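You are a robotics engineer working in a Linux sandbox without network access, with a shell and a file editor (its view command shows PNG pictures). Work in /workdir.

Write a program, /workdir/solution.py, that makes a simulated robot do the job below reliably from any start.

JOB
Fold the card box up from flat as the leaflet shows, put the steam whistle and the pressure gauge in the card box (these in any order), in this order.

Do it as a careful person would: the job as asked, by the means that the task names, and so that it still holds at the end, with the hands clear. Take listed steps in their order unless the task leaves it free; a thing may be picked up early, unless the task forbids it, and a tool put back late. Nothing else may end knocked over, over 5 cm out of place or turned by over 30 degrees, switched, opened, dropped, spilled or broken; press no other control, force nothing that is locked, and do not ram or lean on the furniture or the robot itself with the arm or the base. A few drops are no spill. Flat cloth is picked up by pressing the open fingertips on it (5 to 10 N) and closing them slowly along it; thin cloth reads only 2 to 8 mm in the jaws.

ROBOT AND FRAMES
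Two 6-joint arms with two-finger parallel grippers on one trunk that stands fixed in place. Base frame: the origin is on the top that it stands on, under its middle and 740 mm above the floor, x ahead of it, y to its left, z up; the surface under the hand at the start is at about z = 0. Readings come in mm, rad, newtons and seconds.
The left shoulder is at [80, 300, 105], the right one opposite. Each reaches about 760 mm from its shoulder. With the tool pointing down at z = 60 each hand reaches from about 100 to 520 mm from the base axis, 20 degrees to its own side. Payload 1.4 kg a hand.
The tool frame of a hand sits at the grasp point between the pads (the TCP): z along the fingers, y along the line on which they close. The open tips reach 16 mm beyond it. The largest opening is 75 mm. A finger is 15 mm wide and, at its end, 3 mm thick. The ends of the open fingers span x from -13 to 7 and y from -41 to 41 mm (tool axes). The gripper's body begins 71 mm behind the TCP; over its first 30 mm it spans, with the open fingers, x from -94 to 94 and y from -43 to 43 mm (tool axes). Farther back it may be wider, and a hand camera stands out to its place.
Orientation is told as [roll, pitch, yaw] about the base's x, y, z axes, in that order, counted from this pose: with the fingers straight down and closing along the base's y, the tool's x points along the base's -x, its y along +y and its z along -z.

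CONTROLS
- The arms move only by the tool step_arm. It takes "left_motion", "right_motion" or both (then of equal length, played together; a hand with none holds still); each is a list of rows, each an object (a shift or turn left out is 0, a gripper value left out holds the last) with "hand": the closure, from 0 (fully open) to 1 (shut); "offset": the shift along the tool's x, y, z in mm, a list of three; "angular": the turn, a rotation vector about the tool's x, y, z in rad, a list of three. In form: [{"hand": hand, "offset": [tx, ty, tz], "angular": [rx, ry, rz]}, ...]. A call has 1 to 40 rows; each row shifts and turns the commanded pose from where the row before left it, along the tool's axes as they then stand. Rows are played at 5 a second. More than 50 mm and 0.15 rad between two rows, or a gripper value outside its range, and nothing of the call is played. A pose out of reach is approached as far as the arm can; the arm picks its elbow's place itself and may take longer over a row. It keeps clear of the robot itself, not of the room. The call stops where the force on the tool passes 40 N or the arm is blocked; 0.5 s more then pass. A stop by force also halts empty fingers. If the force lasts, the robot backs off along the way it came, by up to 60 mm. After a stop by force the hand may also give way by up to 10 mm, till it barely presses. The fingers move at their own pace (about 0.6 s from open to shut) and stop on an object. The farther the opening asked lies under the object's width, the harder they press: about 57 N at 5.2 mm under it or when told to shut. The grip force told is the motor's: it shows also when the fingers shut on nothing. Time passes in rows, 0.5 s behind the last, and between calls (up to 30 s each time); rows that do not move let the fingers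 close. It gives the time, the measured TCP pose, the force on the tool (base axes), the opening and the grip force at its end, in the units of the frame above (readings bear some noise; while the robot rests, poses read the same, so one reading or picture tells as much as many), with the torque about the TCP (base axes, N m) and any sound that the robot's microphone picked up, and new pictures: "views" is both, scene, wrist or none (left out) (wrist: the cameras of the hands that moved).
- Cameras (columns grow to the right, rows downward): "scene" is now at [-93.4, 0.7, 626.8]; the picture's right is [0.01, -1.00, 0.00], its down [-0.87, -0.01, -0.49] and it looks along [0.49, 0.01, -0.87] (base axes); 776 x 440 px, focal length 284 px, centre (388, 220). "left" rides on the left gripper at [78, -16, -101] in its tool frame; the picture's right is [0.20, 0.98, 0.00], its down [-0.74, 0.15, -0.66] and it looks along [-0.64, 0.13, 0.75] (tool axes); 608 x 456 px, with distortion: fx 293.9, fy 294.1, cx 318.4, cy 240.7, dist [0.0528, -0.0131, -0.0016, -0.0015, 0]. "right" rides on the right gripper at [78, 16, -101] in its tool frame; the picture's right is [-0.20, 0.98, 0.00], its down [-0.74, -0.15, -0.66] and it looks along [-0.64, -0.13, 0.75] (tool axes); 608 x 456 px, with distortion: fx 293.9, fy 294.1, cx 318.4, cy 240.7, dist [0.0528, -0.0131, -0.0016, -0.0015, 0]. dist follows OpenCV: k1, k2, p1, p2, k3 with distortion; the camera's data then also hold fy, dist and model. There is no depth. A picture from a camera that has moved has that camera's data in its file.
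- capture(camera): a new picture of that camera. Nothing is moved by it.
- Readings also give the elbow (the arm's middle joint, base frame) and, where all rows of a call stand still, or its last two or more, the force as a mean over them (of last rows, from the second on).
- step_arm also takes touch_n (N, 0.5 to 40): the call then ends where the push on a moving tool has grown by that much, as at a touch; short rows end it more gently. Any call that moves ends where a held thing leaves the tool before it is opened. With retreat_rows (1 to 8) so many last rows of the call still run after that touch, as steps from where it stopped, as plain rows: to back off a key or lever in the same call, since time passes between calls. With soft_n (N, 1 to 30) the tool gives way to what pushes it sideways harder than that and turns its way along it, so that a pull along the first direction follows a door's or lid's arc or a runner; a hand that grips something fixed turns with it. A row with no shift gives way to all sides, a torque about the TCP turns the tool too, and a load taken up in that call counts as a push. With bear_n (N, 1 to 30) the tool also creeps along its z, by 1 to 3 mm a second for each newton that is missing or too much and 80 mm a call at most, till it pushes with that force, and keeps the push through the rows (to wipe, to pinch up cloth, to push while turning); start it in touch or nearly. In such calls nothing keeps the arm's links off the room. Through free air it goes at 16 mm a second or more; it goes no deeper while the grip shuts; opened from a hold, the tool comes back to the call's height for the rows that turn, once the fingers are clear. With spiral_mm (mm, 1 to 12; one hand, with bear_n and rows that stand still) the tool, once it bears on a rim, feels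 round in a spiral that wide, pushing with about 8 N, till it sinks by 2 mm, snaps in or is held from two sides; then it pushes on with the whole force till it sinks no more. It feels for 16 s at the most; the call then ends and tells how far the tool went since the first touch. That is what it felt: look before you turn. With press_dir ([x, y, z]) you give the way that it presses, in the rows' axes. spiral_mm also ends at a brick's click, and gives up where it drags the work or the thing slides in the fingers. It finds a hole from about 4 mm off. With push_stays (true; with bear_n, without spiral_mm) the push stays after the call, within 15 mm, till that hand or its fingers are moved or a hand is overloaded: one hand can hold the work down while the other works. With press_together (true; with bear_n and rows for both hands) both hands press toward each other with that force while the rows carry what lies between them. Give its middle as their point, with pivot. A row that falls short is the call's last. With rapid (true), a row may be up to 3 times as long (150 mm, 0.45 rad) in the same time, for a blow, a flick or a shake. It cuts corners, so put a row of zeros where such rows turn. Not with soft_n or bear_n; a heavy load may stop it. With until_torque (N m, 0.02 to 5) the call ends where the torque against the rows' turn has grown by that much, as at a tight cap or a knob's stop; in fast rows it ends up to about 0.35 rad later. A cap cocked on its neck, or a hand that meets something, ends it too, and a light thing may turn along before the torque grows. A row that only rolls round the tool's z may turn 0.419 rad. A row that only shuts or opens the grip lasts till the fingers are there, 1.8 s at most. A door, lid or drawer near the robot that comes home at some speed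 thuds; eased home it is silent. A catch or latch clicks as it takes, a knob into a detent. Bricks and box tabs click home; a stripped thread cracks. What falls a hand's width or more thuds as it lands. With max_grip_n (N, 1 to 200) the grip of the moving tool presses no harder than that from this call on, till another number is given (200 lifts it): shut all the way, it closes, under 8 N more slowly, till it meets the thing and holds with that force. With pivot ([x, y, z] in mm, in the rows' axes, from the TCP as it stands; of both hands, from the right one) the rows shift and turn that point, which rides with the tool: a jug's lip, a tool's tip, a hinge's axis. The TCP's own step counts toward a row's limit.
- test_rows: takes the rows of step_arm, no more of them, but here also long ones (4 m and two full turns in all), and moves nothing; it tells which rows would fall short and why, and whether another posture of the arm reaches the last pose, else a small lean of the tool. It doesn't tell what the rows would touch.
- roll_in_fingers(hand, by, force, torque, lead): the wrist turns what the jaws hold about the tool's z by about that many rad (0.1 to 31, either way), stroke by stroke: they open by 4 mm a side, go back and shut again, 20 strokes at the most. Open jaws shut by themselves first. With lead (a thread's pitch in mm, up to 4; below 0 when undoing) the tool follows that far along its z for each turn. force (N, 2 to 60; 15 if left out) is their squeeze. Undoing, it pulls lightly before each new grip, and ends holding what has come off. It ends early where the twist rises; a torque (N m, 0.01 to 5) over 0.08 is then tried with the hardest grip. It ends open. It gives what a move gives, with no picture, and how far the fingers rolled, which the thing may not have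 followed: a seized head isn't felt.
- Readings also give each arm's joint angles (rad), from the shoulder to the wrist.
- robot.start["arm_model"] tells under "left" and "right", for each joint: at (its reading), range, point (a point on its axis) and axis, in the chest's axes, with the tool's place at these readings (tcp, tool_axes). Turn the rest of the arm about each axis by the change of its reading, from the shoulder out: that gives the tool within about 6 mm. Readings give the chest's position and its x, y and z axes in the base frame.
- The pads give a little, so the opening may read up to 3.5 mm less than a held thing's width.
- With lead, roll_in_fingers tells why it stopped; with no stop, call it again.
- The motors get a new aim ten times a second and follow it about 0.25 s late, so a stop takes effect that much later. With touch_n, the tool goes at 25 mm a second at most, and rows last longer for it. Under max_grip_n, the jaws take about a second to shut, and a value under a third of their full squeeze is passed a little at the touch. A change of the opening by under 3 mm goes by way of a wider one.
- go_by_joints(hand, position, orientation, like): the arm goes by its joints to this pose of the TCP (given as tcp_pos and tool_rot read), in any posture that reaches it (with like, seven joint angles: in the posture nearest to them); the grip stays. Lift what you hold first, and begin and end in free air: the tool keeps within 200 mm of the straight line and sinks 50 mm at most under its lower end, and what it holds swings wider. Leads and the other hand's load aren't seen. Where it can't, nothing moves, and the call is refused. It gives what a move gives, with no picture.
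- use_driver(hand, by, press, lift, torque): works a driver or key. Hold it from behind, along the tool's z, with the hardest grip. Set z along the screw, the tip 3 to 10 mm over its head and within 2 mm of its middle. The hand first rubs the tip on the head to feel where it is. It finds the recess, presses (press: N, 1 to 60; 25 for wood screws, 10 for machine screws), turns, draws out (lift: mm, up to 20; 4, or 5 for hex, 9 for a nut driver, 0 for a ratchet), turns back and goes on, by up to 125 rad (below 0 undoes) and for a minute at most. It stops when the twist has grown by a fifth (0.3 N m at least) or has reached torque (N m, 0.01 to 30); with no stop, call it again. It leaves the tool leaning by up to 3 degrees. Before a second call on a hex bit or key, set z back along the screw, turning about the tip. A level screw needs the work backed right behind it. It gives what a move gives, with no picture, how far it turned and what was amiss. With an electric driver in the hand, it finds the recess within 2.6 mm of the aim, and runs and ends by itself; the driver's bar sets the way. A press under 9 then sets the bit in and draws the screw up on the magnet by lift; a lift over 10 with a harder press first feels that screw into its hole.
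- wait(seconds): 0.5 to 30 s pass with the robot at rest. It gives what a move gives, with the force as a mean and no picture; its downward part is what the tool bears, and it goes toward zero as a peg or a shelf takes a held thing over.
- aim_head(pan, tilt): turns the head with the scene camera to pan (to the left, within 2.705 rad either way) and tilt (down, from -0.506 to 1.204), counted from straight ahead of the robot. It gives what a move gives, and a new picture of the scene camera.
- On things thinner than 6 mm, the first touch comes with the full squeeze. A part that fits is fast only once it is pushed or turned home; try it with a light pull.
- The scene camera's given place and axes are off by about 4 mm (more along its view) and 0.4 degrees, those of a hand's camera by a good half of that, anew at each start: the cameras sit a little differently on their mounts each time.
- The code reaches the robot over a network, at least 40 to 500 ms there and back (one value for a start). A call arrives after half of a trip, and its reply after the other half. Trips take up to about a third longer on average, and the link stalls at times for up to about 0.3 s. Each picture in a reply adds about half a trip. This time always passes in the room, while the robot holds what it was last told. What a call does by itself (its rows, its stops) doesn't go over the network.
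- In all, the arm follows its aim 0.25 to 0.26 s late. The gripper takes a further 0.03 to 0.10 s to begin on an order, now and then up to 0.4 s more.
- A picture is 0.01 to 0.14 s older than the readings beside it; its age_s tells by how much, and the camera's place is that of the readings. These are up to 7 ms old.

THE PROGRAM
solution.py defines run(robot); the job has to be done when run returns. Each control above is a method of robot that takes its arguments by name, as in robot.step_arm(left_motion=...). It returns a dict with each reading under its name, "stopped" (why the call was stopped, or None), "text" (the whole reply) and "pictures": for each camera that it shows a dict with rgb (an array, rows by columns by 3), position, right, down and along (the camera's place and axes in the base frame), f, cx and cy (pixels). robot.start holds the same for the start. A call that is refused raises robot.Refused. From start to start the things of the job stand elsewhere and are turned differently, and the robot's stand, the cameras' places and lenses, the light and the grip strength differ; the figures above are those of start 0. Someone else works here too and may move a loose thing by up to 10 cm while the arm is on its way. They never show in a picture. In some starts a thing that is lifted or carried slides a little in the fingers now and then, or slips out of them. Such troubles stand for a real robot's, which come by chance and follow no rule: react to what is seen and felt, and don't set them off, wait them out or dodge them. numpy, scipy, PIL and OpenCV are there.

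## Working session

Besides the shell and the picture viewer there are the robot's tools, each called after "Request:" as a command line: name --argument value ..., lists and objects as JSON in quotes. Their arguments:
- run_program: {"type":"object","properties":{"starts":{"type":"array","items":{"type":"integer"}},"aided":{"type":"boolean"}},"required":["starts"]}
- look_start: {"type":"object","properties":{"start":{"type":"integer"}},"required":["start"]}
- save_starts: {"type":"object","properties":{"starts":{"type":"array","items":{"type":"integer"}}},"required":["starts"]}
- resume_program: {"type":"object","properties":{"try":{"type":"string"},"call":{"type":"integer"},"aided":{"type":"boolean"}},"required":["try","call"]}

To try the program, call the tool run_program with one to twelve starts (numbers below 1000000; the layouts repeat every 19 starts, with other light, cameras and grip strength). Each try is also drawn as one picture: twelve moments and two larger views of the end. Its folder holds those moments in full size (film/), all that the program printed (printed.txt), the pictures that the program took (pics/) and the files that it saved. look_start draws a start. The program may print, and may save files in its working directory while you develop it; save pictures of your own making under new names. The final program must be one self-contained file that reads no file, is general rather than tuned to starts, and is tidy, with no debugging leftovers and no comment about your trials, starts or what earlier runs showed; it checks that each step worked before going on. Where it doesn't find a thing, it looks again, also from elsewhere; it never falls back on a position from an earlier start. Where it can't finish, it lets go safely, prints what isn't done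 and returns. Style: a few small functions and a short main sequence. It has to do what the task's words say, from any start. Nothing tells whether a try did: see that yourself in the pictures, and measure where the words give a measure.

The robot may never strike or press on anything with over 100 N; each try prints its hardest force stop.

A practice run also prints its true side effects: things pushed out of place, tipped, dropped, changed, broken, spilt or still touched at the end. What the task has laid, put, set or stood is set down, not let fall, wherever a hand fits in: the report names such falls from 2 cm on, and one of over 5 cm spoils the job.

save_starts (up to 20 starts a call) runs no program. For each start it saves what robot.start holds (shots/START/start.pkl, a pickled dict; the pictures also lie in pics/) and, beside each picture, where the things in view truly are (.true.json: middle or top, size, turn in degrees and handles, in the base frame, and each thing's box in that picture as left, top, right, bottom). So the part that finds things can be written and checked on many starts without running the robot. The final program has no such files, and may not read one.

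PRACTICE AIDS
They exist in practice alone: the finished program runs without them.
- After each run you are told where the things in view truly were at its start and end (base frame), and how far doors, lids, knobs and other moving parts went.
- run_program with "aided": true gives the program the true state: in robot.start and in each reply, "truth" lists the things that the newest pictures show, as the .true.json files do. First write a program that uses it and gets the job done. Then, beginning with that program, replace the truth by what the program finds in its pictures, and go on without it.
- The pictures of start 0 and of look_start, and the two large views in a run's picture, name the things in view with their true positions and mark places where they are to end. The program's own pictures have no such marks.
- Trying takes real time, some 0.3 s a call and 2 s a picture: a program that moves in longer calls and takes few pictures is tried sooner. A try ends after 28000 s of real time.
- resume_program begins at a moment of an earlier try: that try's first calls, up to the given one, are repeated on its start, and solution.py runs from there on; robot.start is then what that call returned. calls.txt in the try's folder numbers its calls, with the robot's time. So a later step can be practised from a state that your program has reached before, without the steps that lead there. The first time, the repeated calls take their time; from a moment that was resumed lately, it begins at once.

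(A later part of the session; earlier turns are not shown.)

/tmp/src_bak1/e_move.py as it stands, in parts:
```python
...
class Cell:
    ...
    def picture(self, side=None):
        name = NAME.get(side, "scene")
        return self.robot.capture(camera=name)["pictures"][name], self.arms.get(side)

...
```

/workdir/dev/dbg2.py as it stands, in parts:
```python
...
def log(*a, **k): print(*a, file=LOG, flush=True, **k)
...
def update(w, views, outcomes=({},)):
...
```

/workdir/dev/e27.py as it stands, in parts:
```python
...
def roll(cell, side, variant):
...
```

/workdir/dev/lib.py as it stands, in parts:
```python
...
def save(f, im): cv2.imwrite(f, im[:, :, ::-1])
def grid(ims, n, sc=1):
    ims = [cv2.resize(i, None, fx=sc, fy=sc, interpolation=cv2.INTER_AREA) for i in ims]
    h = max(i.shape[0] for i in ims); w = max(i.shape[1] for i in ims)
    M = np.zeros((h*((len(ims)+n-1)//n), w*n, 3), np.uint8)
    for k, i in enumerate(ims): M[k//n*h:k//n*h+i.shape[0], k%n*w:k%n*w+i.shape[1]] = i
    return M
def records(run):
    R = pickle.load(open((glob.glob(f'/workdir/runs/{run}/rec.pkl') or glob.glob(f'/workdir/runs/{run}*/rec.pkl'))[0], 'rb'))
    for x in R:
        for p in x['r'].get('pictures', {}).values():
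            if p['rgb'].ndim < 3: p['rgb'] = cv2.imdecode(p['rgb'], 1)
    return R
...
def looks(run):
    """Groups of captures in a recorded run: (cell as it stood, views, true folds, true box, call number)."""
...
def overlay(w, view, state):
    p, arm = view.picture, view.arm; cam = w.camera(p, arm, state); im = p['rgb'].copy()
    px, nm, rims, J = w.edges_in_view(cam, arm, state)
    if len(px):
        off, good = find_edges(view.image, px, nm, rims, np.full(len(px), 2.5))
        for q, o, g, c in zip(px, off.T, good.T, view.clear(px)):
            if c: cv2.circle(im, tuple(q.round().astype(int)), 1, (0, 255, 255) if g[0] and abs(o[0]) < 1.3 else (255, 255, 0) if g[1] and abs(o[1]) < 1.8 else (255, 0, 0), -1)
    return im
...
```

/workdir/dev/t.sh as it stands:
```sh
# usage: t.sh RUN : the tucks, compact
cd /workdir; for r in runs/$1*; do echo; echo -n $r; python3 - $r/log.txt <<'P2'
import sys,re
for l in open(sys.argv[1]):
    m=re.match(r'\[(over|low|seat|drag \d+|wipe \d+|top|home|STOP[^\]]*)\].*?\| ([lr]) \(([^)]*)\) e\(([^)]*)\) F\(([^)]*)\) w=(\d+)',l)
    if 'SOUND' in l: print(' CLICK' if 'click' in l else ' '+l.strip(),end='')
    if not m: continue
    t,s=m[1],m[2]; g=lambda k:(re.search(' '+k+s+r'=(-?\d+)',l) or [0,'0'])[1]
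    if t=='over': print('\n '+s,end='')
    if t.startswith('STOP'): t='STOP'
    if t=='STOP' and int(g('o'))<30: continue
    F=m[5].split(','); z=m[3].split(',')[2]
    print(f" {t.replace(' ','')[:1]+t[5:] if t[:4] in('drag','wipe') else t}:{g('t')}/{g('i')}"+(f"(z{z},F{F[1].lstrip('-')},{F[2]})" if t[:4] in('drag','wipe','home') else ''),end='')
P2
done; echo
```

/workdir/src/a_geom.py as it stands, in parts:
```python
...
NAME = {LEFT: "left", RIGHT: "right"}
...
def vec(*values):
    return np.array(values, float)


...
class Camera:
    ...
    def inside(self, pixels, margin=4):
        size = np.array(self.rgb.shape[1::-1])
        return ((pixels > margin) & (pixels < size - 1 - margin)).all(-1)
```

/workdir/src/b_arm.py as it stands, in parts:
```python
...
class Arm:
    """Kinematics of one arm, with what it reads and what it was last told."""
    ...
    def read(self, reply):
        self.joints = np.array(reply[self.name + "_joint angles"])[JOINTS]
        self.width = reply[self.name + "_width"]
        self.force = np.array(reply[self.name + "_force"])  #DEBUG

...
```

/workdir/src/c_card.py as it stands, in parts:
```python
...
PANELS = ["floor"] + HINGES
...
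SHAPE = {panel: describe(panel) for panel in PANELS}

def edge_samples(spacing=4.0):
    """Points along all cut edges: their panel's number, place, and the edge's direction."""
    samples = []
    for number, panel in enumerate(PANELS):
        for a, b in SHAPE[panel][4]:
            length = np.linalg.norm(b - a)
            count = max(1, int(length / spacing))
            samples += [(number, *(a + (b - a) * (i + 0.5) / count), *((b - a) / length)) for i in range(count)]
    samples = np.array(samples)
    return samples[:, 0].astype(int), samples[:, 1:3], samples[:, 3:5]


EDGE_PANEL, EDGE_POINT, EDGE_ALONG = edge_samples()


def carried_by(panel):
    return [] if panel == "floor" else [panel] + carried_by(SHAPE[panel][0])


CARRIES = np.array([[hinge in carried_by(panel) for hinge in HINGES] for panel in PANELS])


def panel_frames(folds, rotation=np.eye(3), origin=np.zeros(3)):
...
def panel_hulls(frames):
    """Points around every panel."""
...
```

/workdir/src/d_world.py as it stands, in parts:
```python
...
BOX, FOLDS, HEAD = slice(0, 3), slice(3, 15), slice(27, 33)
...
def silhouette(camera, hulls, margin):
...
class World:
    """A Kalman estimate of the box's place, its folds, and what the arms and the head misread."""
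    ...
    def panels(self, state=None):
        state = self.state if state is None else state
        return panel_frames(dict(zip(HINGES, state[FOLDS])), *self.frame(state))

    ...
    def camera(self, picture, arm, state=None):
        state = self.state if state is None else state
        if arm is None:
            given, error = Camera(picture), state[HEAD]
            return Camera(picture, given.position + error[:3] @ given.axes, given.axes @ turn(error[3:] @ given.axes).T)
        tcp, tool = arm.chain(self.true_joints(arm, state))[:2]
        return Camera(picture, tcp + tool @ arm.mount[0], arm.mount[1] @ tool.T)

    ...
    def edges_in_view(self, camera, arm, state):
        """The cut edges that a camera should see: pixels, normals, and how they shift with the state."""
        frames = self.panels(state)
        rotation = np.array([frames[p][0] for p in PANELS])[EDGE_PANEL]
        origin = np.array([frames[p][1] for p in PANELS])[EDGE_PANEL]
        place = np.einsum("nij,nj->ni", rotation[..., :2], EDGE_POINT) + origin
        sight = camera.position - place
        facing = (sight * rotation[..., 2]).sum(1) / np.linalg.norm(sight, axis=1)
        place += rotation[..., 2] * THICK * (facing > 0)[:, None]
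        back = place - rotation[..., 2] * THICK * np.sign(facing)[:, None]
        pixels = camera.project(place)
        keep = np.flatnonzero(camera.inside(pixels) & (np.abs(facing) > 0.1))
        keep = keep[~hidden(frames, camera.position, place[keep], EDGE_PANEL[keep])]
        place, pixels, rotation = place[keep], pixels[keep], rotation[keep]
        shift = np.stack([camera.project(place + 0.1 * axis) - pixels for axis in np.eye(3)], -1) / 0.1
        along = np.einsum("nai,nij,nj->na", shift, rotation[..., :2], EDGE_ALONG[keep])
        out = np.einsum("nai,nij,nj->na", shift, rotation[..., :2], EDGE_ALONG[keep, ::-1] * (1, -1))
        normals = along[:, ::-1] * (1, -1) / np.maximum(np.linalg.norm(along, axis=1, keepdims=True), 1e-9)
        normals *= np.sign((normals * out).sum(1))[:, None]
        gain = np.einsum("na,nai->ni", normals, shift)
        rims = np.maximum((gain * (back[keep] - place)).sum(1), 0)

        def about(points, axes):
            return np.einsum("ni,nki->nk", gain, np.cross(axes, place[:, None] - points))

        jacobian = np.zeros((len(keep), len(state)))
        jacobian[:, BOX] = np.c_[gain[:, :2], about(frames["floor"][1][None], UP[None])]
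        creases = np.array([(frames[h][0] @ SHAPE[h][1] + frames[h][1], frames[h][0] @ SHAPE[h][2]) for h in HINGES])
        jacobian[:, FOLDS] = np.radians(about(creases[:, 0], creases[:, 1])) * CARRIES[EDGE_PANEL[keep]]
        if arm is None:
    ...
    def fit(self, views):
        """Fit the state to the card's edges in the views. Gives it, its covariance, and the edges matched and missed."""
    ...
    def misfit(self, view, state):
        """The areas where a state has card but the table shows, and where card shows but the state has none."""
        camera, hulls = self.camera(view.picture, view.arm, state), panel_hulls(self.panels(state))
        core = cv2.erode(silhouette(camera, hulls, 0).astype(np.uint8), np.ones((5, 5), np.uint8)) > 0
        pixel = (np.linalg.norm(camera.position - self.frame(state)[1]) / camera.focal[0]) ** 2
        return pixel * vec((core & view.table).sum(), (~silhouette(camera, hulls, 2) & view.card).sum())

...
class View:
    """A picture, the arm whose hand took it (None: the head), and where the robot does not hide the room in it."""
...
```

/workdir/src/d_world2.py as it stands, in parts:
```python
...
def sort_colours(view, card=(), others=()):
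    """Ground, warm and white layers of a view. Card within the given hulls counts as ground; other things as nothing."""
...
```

View /tmp/a.png

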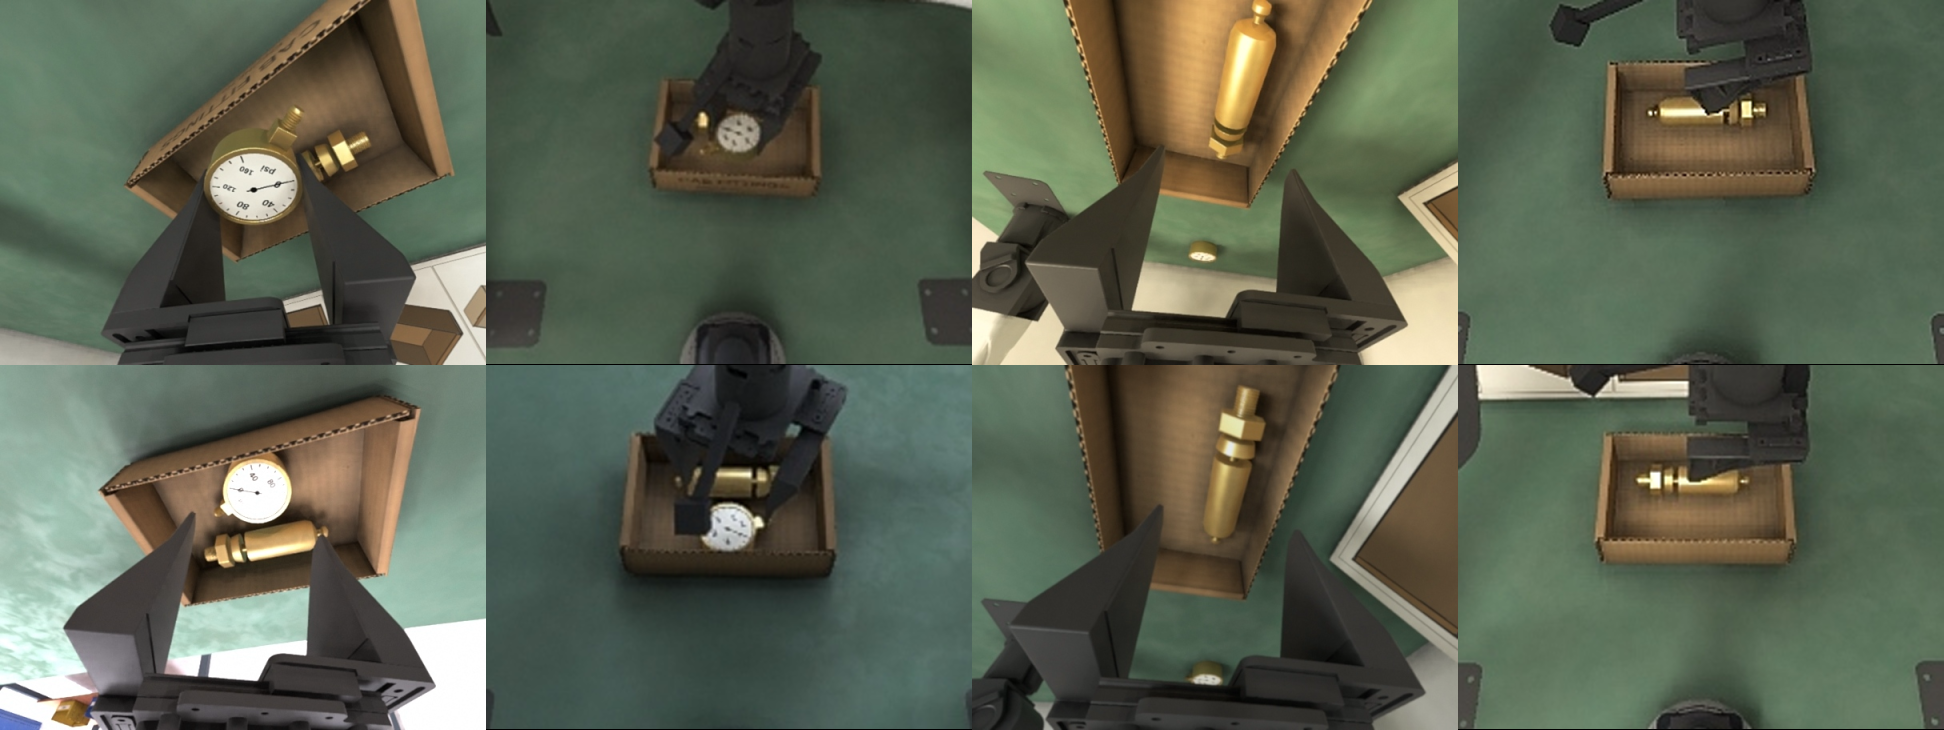

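```bash
cd /workdir; cat > /tmp/v2.py <<'E'
exec(open('/workdir/dev/lib.py').read())
D=[]
for s in (1,7,11,16):
    L=open(f'/workdir/runs/045_start{s}/log.txt').read().split('\n')
    n0=[int(l.split()[2]) for l in L if l.startswith('MARK folded')][0]
    for w,views,f,b,n in looks(f'045_start{s}'):
        if n>n0: D.append((s,n,w,views))
pickle.dump([(s,n,w.state,w.cover,{k:vars(a) for k,a in w.arms.items()},[(v.picture,v.arm.side if v.arm else None) for v in views]) for s,n,w,views in D],open('/tmp/inbox.pkl','wb'))
print([(s,n,len(v)) for s,n,w,v in D])
ims=[]
for s,n,w,views in D:
    if (s,n) in ((1,474),(1,498),(7,441),(11,456),(16,466)):
      for v in views[:1]:
        hue,sat,val=np.moveaxis(cv2.cvtColor(v.image/255,cv2.COLOR_RGB2HSV),-1,0)
        on=silhouette(v.camera,panel_hulls(w.panels()),0)&v.card
        print(s,n,np.percentile(hue[on],[5,20,35,50,65,80,95]),np.percentile(sat[on],[5,50,95]))
        h=np.clip((hue-np.median(hue[on]))*12+100,0,255).astype(np.uint8)
        ims+= [v.picture['rgb'],cv2.applyColorMap(h,cv2.COLORMAP_JET)[:,:,::-1],(sort_colours(v,panel_hulls(w.panels()))[...,[1,0,2]]*255).astype(np.uint8)]
save('/tmp/a.png',grid(ims,6,0.52))
E
python3 /tmp/v2.py
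```

```text
[(1, 451, 1), (1, 453, 1), (1, 455, 1), (1, 463, 2), (1, 474, 2), (1, 476, 2), (1, 480, 1), (1, 481, 1), (1, 483, 3), (1, 486, 1), (1, 488, 1), (1, 490, 1), (1, 498, 2), (1, 514, 1), (1, 515, 1), (1, 517, 3), (1, 521, 3), (1, 525, 3), (1, 529, 3), (1, 534, 1), (7, 403, 1), (7, 404, 1), (7, 406, 3), (7, 410, 3), (7, 414, 3), (7, 418, 1), (7, 420, 1), (7, 429, 2), (7, 441, 2), (7, 443, 2), (7, 447, 1), (7, 448, 1), (7, 450, 3), (7, 454, 3), (7, 458, 3), (7, 462, 3), (7, 467, 1), (11, 392, 1), (11, 393, 1), (11, 395, 3), (11, 399, 3), (11, 403, 1), (11, 405, 1), (11, 411, 2), (11, 424, 2), (11, 426, 2), (11, 428, 1), (11, 431, 1), (11, 433, 1), (11, 443, 2), (11, 456, 2), (11, 458, 2), (11, 462, 1), (16, 441, 1), (16, 443, 1), (16, 445, 1), (16, 454, 2), (16, 466, 2), (16, 468, 2), (16, 472, 1), (16, 473, 1), (16, 475, 3), (16, 479, 3), (16, 483, 3), (16, 487, 3), (16, 492, 1)]
1 474 [28.54 29.49 30.   30.54 31.14 32.17 36.53] [0.44 0.48 0.6 ]
1 498 [30.16 31.5  32.31 33.19 33.87 35.89 41.93] [0.38 0.44 0.56]
7 441 [31.11 31.9  32.38 32.86 33.39 34.38 39.39] [0.52 0.57 0.68]
11 456 [25.64 26.76 27.35 28.14 29.3  31.51 37.13] [0.36 0.43 0.56]
16 466 [31.01 32.05 33.01 33.4  33.75 35.02 39.59] [0.39 0.45 0.58]
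```

View /tmp/a.png

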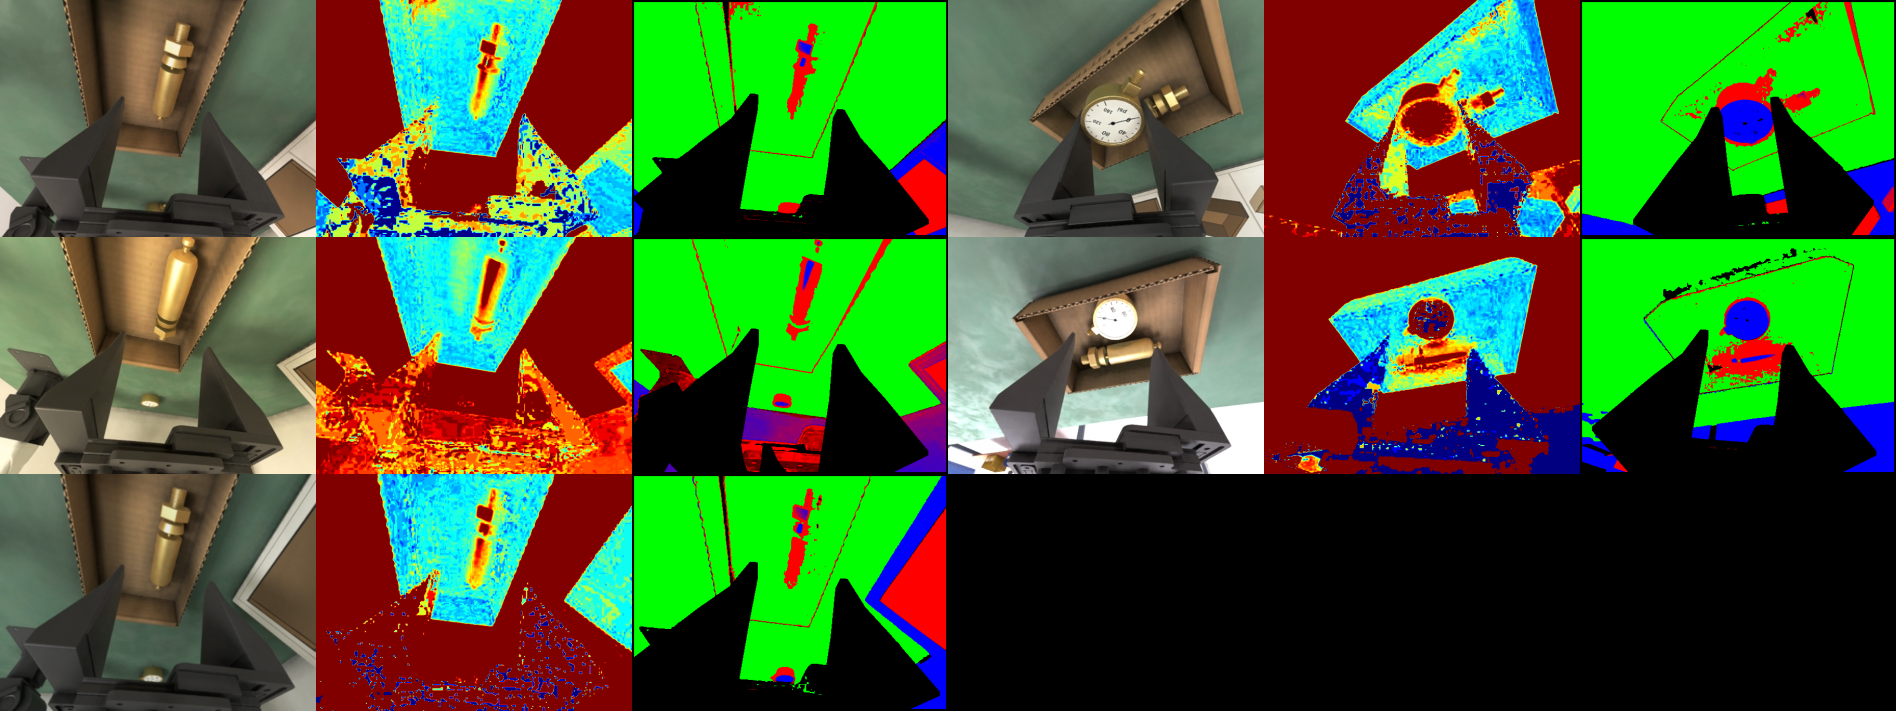

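```bash
cd /workdir; cat > /tmp/v3.py <<'E'
exec(open('/workdir/dev/lib.py').read())
def load(f='/tmp/inbox.pkl'):
    out=[]
    for s,n,st,cv,A,V in pickle.load(open(f,'rb')):
        arms={k:Arm.__new__(Arm) for k in NAME}
        for k in NAME: vars(arms[k]).update(A[k])
        w=World(arms); w.state,w.cover=st,cv
        out.append((s,n,w,[View(w,p,arms.get(k)) for p,k in V]))
    return out
if __name__=='__main__':
  ims=[]
  for s,n,w,views in load():
    if (s,n) in ((1,498),):
        st,cv,m,mi=w.fit(views); print(st-w.state,m,mi)
        for v in views:
            print(w.misfit(v,st))
            cam=w.camera(v.picture,v.arm,st); H=panel_hulls(w.panels(st))
            core=silhouette(cam,H,0)
            o=overlay(w,v,st); o2=v.picture['rgb'].copy(); o2[core&v.table]=(255,0,0); o2[~core&v.card]=(0,0,255); o2[~v.open]//=3
            ims+=[o,o2]
  save('/tmp/a.png',grid(ims,2,1))
E
python3 /tmp/v3.py
```

```text
[-0.23  0.17 -0.    0.52 -0.14  4.37  7.42 -0.09 -0.38  0.53 -0.01  0.    0.09 -0.01 -0.1   0.   -0.    0.   -0.    0.   -0.   -0.02 -0.02  0.03  0.01  0.01 -0.02  0.   -0.02  0.01 -0.   -0.    0.  ] 158 114
[2470.37 2348.55]
[     0.   128177.36]
```

View /tmp/a.png

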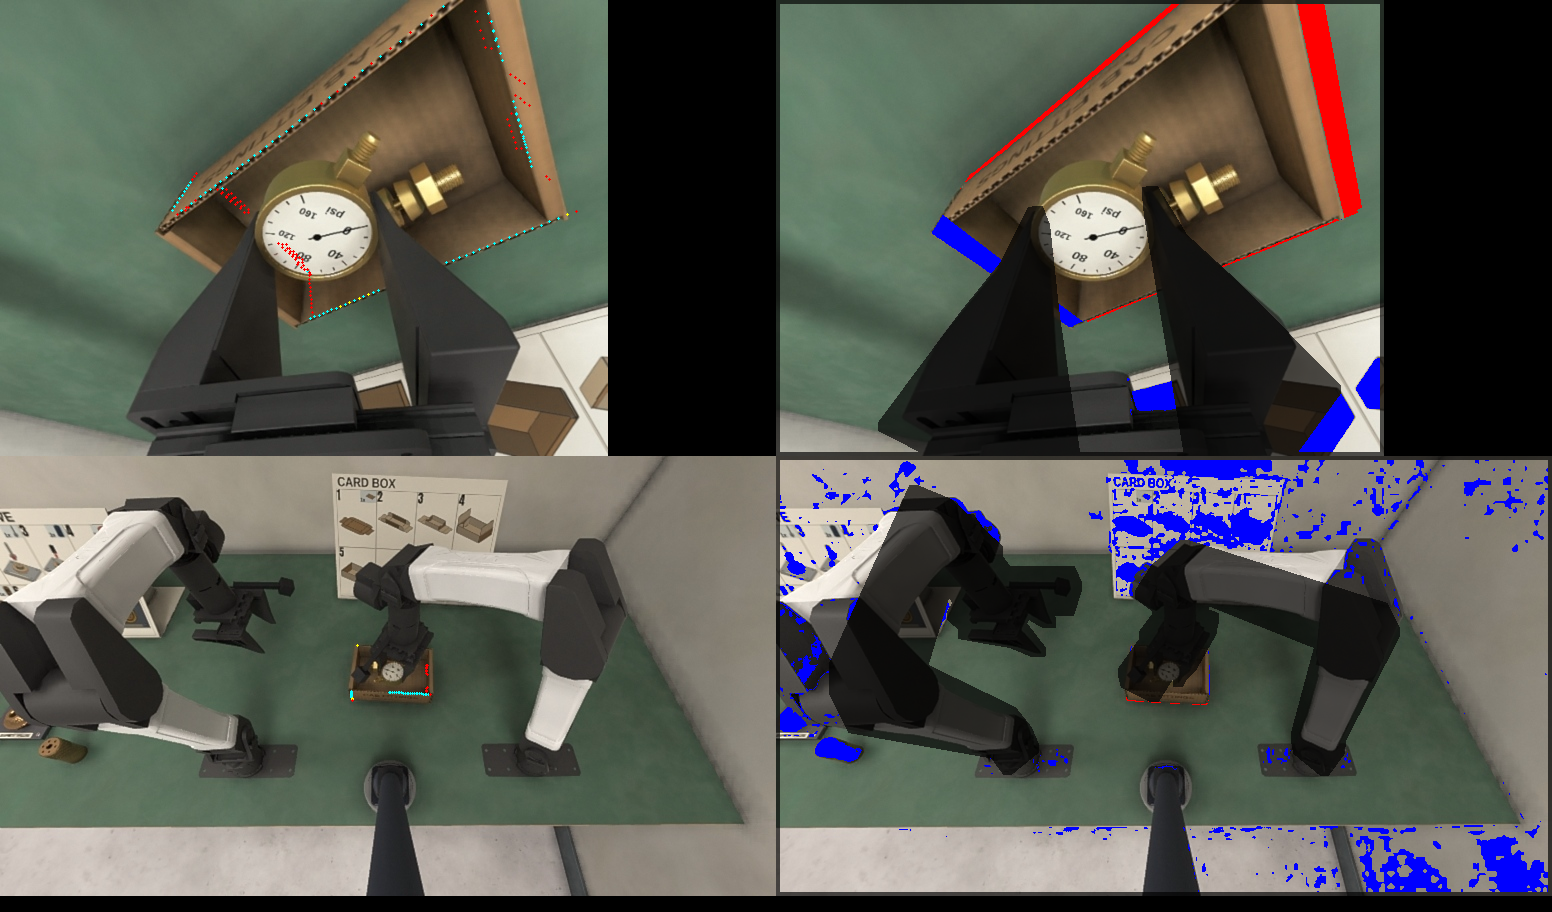

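```bash
cd /workdir; grep -hE 'CHEAT|unsound' runs/04[35]*/log.txt /dev/null | cut -c1-160 | sed 's/np.int64//g'; grep -cE 'CHEAT' runs/04[0-5]*/log.txt; ls runs/*/rec.pkl | tail -30 | tr '\n' ' '
```

```text
  CHEAT #255 enl est -0 true 90 [-1319, -1318, -1318, -1316, -1327, -1331]
  unsound #499 2 [(-881, (166), (112), 1320)]
  unsound #499 2 [(-898, (143), (107), 1277)]
  unsound #406 1 [(-473, (71), (99), 1998)]
  CHEAT #407 or est 93 true 52 [-507]
  CHEAT #407 tr est 82 true 53 [-507]
  CHEAT #407 ir est 101 true 66 [-507]
  unsound #118 1 [(-133, (56), (102), 0)]
  unsound #168 1 [(-72, (56), (94), 412)]
  CHEAT #277 enr est -0 true 84 [-338, -339, -338, -340, -351, -352]
runs/040_start0/log.txt:0
runs/040_start10/log.txt:0
runs/040_start9/log.txt:0
runs/041_start0/log.txt:0
runs/041_start10/log.txt:0
runs/041_start9/log.txt:0
runs/042_start0/log.txt:0
runs/042_start10/log.txt:0
runs/042_start15/log.txt:0
runs/042_start9/log.txt:0
runs/043_start0/log.txt:0
runs/043_start10/log.txt:0
runs/043_start12/log.txt:0
runs/043_start13/log.txt:0
runs/043_start3/log.txt:0
runs/043_start9/log.txt:0
runs/045_start1/log.txt:1
runs/045_start11/log.txt:0
runs/045_start16/log.txt:3
runs/045_start4/log.txt:0
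runs/045_start7/log.txt:1
runs/037_start0/rec.pkl runs/037_start10/rec.pkl runs/037_start9/rec.pkl runs/038_start0/rec.pkl runs/038_start10/rec.pkl runs/038_start9/rec.pkl runs/039_start0/rec.pkl runs/039_start10/rec.pkl runs/039_start9/rec.pkl runs/040_start0/rec.pkl runs/040_start10/rec.pkl runs/040_start9/rec.pkl runs/041_start0/rec.pkl runs/041_start10/rec.pkl runs/041_start9/rec.pkl runs/042_start0/rec.pkl runs/042_start10/rec.pkl runs/042_start15/rec.pkl runs/042_start9/rec.pkl runs/043_start0/rec.pkl runs/043_start10/rec.pkl runs/043_start12/rec.pkl runs/043_start13/rec.pkl runs/043_start3/rec.pkl runs/043_start9/rec.pkl runs/045_start1/rec.pkl runs/045_start11/rec.pkl runs/045_start16/rec.pkl runs/045_start4/rec.pkl runs/045_start7/rec.pkl 
```

```bash
cd /workdir; python3 - <<'E'
s=open('src/c_card.py').read()
old=s[s.index('def edge_samples'):s.index('def carried_by')]
new='''def edge_samples(spacing=4.0):
    """Points along the cut edges and the creases that fold to ridges: panel number, place, direction, and whether on a ridge."""
    samples = []
    for number, panel in enumerate(PANELS):
        _, point, axis, outline, cuts = SHAPE[panel]
        edges = [(a, b, 0) for a, b in cuts]
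        if panel[0] in ("wall", "outer", "top"):
            outward = 0.8 * vec(axis[1], -axis[0])
            edges += [(a + outward, b + outward, 1) for a, b in zip(outline, np.roll(outline, -1, 0))
                      if abs(((a + b) / 2 - point[:2]) @ outward) < 0.01]
        for a, b, ridge in edges:
            length = np.linalg.norm(b - a)
            count = max(1, int(length / spacing))
            samples += [(number, *(a + (b - a) * (i + 0.5) / count), *((b - a) / length), ridge) for i in range(count)]
    samples = np.array(samples)
    return samples[:, 0].astype(int), samples[:, 1:3], samples[:, 3:5], samples[:, 5] > 0


EDGE_PANEL, EDGE_POINT, EDGE_ALONG, EDGE_RIDGE = edge_samples()


'''
s=s.replace(old,new); open('src/c_card.py','w').write(s)
s=open('src/d_world.py').read()
s=s.replace('''        keep = np.flatnonzero(camera.inside(pixels) & (np.abs(facing) > 0.1))
''','''        sharp = ~EDGE_RIDGE | (facing < 0) & (np.r_[0, self.state[FOLDS]][EDGE_PANEL] > 60)
        keep = np.flatnonzero(camera.inside(pixels) & (np.abs(facing) > 0.1) & sharp)
''')
s=s.replace('''        rims = np.maximum((gain * (back[keep] - place)).sum(1), 0)
''','''        rims = np.maximum((gain * (back[keep] - place)).sum(1), 0) * ~EDGE_RIDGE[keep]
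''')
s=s.replace('"""The cut edges that a camera should see','"""The edges that a camera should see')
open('src/d_world.py','w').write(s)
E
python3 - <<'E'
exec(open('/workdir/dev/lib.py').read())
for n,p in enumerate(PANELS):
    k=(EDGE_PANEL==n)&EDGE_RIDGE
    if k.any(): print(p,k.sum(),EDGE_POINT[k][[0,-1]].ravel(),EDGE_ALONG[k][0])
E
python3 /tmp/v3.py
cat > /tmp/v4.py <<'E'
exec(open('/workdir/dev/lib.py').read())
ims=[]
for run,nn in (('045_start1',255),('045_start7',277),('045_start16',406)):
    R={x['n']:x for x in records(run)}
    for w,views,f,b,n in looks(run):
        if n<=nn<n+len(views):
            out=R[nn]['updates'][0][1]; print(run,n,len(views),out)
            st0,cv0=w.state.copy(),w.cover.copy()
            w.update(views,out); print([(round(t[0]),int(t[4]),int(t[5]),round(t[6])) for t in w.trials])
            for v in views: ims.append(overlay(w,v,w.trials[0][2]))
save('/tmp/b.png',grid(ims,2,1))
E
python3 /tmp/v4.py
```

```text
('wall', -1) 45 [-60.7 -88.  -60.7  88. ] [0. 1.]
('wall', 1) 45 [ 60.7  88.   60.7 -88. ] [ 0. -1.]
('outer', 1) 31 [-60.97  92.4   60.97  92.4 ] [1. 0.]
('top', 1) 29 [-57.06 140.5   57.06 140.5 ] [1. 0.]
('outer', -1) 31 [ 60.97 -92.4  -60.97 -92.4 ] [-1.  0.]
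('top', -1) 29 [  57.06 -140.5   -57.06 -140.5 ] [-1.  0.]
[ 2.4  -0.33  0.   -3.53  3.32 -0.33 -0.42  0.88 -0.74 -3.36 -1.71  0.91 -1.84  1.38  0.42 -0.01  0.   -0.01  0.01 -0.   -0.    0.01 -0.    0.01 -0.    0.02 -0.   -0.06 -0.16 -0.05 -0.   -0.   -0.  ] 286 138
[   0.   1680.14]
[     0.   128658.31]
045_start1 254 2 [{('ear', -1, 1): 85.8}, {('ear', -1, 1): -35}, {('ear', -1, 1): -5}, {('ear', -1, 1): 25}, {('ear', -1, 1): 55}, {('ear', -1, 1): 85}]
[(-1980, 295, 83, 44), (-1966, 325, 88, 60), (-1966, 325, 88, 60), (-1964, 326, 87, 59), (-1988, 292, 69, 44), (-1993, 295, 85, 44)]
045_start7 276 2 [{('ear', -1, -1): 85.8}, {('ear', -1, -1): -35}, {('ear', -1, -1): -5}, {('ear', -1, -1): 25}, {('ear', -1, -1): 55}, {('ear', -1, -1): 85}]
[(-315, 322, 55, 40), (-314, 341, 65, 63), (-314, 341, 66, 63), (-313, 342, 65, 62), (-327, 315, 42, 40), (-328, 321, 56, 40)]
045_start16 406 2 ({},)
[(-410, 151, 127, 123)]
```

View /tmp/b.png

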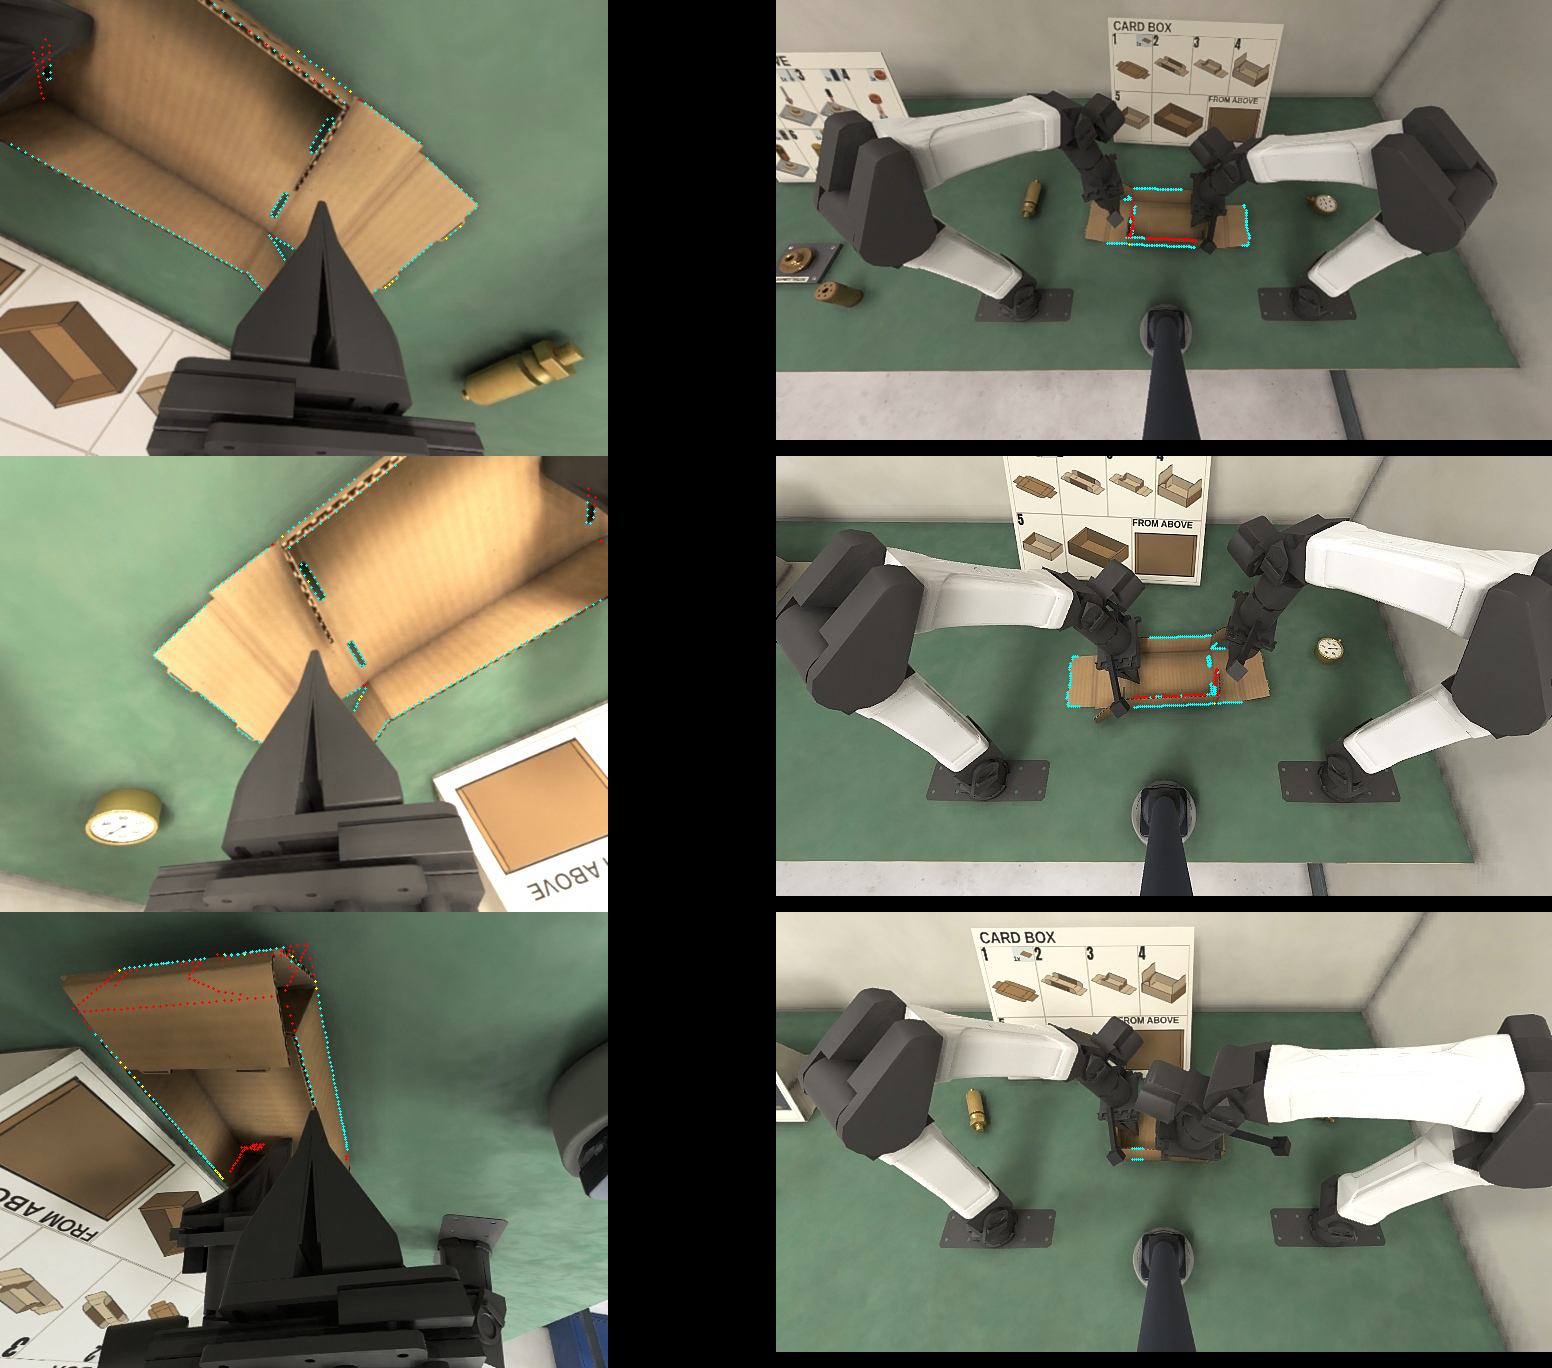

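```bash
cd /workdir; sh dev/t.sh 045; sed -n '/MARK ears/,/MARK folded/p' runs/045_start16/log.txt | sed 's/ N=.* \(ol=\)/ \1/; s/ W=.*//; s/ box=.*//' | cut -c1-150
```

```text
runs/045_start1
 l over:98/32 low:99/47 seat:70/111 d10:70/110(z8,F1,27) STOP:70/108
 l over:60/80 low:63/82 seat:69/111 d10:71/109(z4,F2,26) w8:70/109(z3,F8,7) seat:71/109 d6:72/108(z9,F2,24) STOP:70/108
 l over:62/80 low:64/83 seat:69/111 d10:70/110(z5,F3,25) STOP:70/108
 l over:62/80 low:62/84 seat:70/110 d10:73/108(z4,F2,25) STOP:74/105
 l over:78/101 low:78/101 CLICK seat:79/101 top:79/100 home:94/86(z51,F2,23)
 r over:92/39 low:98/48 seat:68/112 d10:70/110(z6,F3,27) STOP:70/109
 r over:60/82 low:62/84 seat:70/110 d10:74/106(z5,F2,27) CLICK w8:81/100(z4,F7,7) top:81/98 home:90/91(z49,F1,26)
runs/045_start11
 l over:99/32 low:95/52 seat:69/111 d10:71/109(z5,F2,27) w8:70/107(z5,F7,10) seat:70/110 d6:72/108(z11,F2,25) CLICK w12:81/99(z4,F9,13) top:82/98 home:95/86(z50,F1,26)
 r over:98/30 low:98/48 seat:71/109 d10:72/108(z5,F3,27) STOP:74/105
 r over:80/99 low:80/99 CLICK seat:80/101 top:80/99 home:93/88(z47,F1,28)
runs/045_start16
 l over:98/33 low:99/45 seat:70/110 d10:72/108(z8,F3,28) STOP:74/105
 l over:76/102 low:77/102 seat:77/103 d10:78/102(z7,F2,26) STOP:78/100 CLICK
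 l over:80/100 low:80/100 seat:80/101 top:79/100 home:95/86(z52,F1,24)
 r over:99/32 low:98/52 seat:70/110 d10:71/109(z4,F2,26) w8:70/109(z5,F9,8) seat:69/111 d6:69/111(z12,F3,25) STOP:70/106
 r over:64/78 low:66/80 seat:69/111 d10:70/110(z4,F1,26) w8:71/104(z6,F8,8) seat:69/111 d6:70/110(z12,F2,25) CLICK w12:81/100(z2,F11,12) top:81/98 home:91/90(z45,F0,26)
runs/045_start4
runs/045_start7
 l over:98/32 low:99/48 seat:71/109 d10:79/102(z9,F3,29) CLICK STOP:79/100
 r over:99/34 low:98/47 seat:71/109 d10:76/104(z4,F1,24) CLICK w8:81/99(z6,F8,10) top:83/96 home:95/86(z51,F1,25)
MARK ears 263 463s
[free an end wall] 480s #271 | ol=34 tl=5 il=14 ir=11
[free straight] 492s #277 | ol=34 tl=5 il=14 ir=11
[free straight] 502s #283 | ol=34 tl=5 il=14 ir=11
[over] 514s #288 | l (-6,74,24) e(2,-4,-3) F(-1,0,1) w=37 | ol=88 tl=98 il=33 ir=11
[low] 516s #289 | l (-6,74,12) e(2,-4,3) F(-0,-1,2) w=35 | ol=90 tl=99 il=45 ir=11
[stopped in row 5 (left hand): the held t] 518s #290 | l (-6,86,12) e(1,-1,2) F(1,1,0) w=17 | ol=89 tl=72 il=99 ir=11
[seat] 521s #292 | l (-6,89,13) e(2,-1,1) F(-1,3,0) w=10 | ol=90 tl=70 il=110 ir=11
[drag 10] 525s #294 | l (-7,89,8) e(0,0,5) F(-0,3,28) w=10 | ol=90 tl=72 il=108 ir=11
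[STOP stopped in row 2 (left hand): the force on the tool passed its limit a] 526s #295 | l (-5,90,4) e(3,-3,-2) F(1,-0,1) w=18 | ol=90 tl=74 il=105 i
[TROUBLE Trouble('stopped in row 2 (left hand): the force on the tool passed it <lambda>>close_end>tuck] 526s #295 | ol=90 tl=74 il=105 ir=11
[free recovered] 533s #302 | ol=90 tl=75 il=104 ir=11
[free straight] 551s #311 | ol=90 tl=76 il=103 ir=11
[free straight] 561s #317 | ol=90 tl=76 il=103 ir=11
[over] 574s #322 | l (-7,79,18) e(0,2,-9) F(-1,1,-0) w=37 | ol=90 tl=76 il=102 ir=11
[low] 575s #323 | l (-8,79,5) e(-0,2,-4) F(-1,1,-1) w=34 | ol=90 tl=77 il=102 ir=11
[seat] 579s #325 | l (-7,82,11) e(1,-8,-2) F(-0,2,-0) w=9 | ol=90 tl=77 il=103 ir=11
[drag 10] 583s #327 | l (-7,81,7) e(0,-2,4) F(-1,2,26) w=10 | ol=90 tl=78 il=102 ir=11
[STOP stopped in row 2 (left hand): the force on the tool passed its limit a] 583s #328 | l (-7,82,4) e(1,-4,-3) F(0,-0,1) w=18 | ol=90 tl=78 il=100 i
[TROUBLE Trouble('stopped in row 2 (left hand): the force on the tool passed it <lambda>>close_end>tuck] 583s #328 | ol=90 tl=78 il=100 ir=11
[free recovered] 591s #335 | ol=90 tl=78 il=100 ir=11
  SOUND click, click
[over] 610s #343 | l (-7,78,18) e(1,1,-9) F(-2,1,-1) w=37 | ol=90 tl=80 il=100 ir=11
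[low] 612s #344 | l (-7,79,7) e(0,1,-2) F(-1,1,0) w=35 | ol=90 tl=80 il=100 ir=11
[seat] 615s #346 | l (-8,86,11) e(-1,-4,-2) F(-0,2,0) w=10 | ol=90 tl=80 il=101 ir=11
[top] 626s #352 | l (-7,82,55) e(1,-1,3) F(1,-1,12) w=0 | ol=90 tl=79 il=100 ir=11
[home] 628s #353 | l (-7,82,52) e(1,-2,-3) F(-0,-1,24) w=0 | ol=90 tl=95 il=86 ir=11
[free an inner wal] 631s #356 | ol=89 tl=94 il=86 ir=11
[free an end wall] 662s #370 | ol=89 tl=94 il=86 or=34 tr=6 ir=12
[free straight] 673s #376 | ol=89 tl=94 il=86 or=34 tr=6 ir=12
[over] 686s #381 | r (-6,-74,23) e(2,4,-3) F(-0,-1,2) w=37 | ol=89 tl=94 il=86 or=90 tr=99 ir=32
[low] 688s #382 | r (-7,-77,8) e(1,1,-1) F(-1,0,0) w=35 | ol=89 tl=94 il=86 or=88 tr=98 ir=52
[stopped in row 5 (right hand): the held ] 690s #383 | r (-6,-84,8) e(1,3,-2) F(1,-1,0) w=18 | ol=89 tl=94 il=86 or=89 tr=74 ir=96
[stopped in row 3 (right hand): the held ] 690s #384 | l (-8,45,5) e(-1,-1,2) F(-1,0,1) w=0 | r (-7,-84,8) e(1,3,-3) F(0,-0,0) w=17 | ol=89 tl=94 il=8
[seat] 694s #386 | r (-8,-88,8) e(-1,2,-4) F(-1,-2,-2) w=10 | ol=89 tl=93 il=86 or=90 tr=70 ir=110
[drag 10] 698s #388 | r (-9,-88,4) e(-2,-0,1) F(1,-2,26) w=10 | ol=89 tl=93 il=86 or=90 tr=71 ir=109
[wipe 8] 702s #389 | r (-12,-94,5) e(-4,-2,-2) F(-0,9,8) w=19 | ol=89 tl=93 il=86 or=90 tr=70 ir=109
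[seat] 705s #391 | r (-8,-87,14) e(-0,1,2) F(-1,-4,0) w=9 | ol=89 tl=93 il=86 or=90 tr=69 ir=111
[drag 6] 709s #393 | r (-9,-87,12) e(-1,-0,8) F(0,-3,25) w=9 | ol=89 tl=93 il=86 or=90 tr=69 ir=111
[STOP stopped in row 2 (right hand): the force on the tool passed its limit ] 710s #394 | r (-7,-87,5) e(1,4,-1) F(1,-0,2) w=18 | ol=89 tl=93 il=86 or
[TROUBLE Trouble('stopped in row 2 (right hand): the force on the tool passed i <lambda>>close_end>tuck] 710s #394 | ol=89 tl=93 il=86 or=90 tr=70 ir=
[free recovered] 716s #401 | ol=89 tl=93 il=86 or=90 tr=70 ir=105
  unsound #406 1 [(-473, np.int64(71), np.int64(99), 1998)]
  CHEAT #407 or est 93 true 52 [-507]
  CHEAT #407 tr est 82 true 53 [-507]
  CHEAT #407 ir est 101 true 66 [-507]
[free straight] 735s #411 | ol=89 tl=95 il=84 or=52 tr=53 ir=66
[over] 748s #416 | r (-9,-84,19) e(-2,-7,-8) F(-2,-0,0) w=36 | ol=89 tl=95 il=84 or=85 tr=64 ir=78
[low] 750s #417 | r (-8,-83,7) e(-1,-6,-2) F(-0,-3,-0) w=36 | ol=89 tl=95 il=84 or=87 tr=66 ir=80
[seat] 754s #419 | r (-9,-96,10) e(-2,-6,-2) F(0,-5,-1) w=10 | ol=89 tl=95 il=84 or=90 tr=69 ir=111
[drag 10] 758s #421 | r (-10,-99,4) e(-2,-2,1) F(-1,-1,26) w=9 | ol=89 tl=95 il=84 or=90 tr=70 ir=110
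[wipe 8] 762s #422 | r (-11,-100,6) e(-3,0,-0) F(-0,8,8) w=19 | ol=89 tl=95 il=84 or=89 tr=71 ir=104
[seat] 765s #424 | r (-10,-96,15) e(-3,0,2) F(-1,-2,2) w=9 | ol=89 tl=95 il=84 or=90 tr=69 ir=111
[drag 6] 769s #426 | r (-11,-98,12) e(-4,-1,8) F(1,-2,25) w=9 | ol=89 tl=95 il=84 or=90 tr=70 ir=110
  SOUND click, click
[wipe 12] 773s #427 | r (-14,-107,2) e(-6,-7,-4) F(-0,11,12) w=19 | ol=89 tl=95 il=84 or=90 tr=81 ir=100
[top] 784s #433 | r (-9,-94,50) e(-1,-0,-2) F(1,1,9) w=0 | ol=89 tl=95 il=84 or=90 tr=81 ir=98
[home] 786s #434 | r (-11,-95,45) e(-3,-2,-5) F(2,0,26) w=0 | ol=89 tl=95 il=84 or=90 tr=91 ir=90
[free an inner wal] 789s #437 | ol=89 tl=95 il=84 or=89 tr=90 ir=90
MARK folded 440 801s
```

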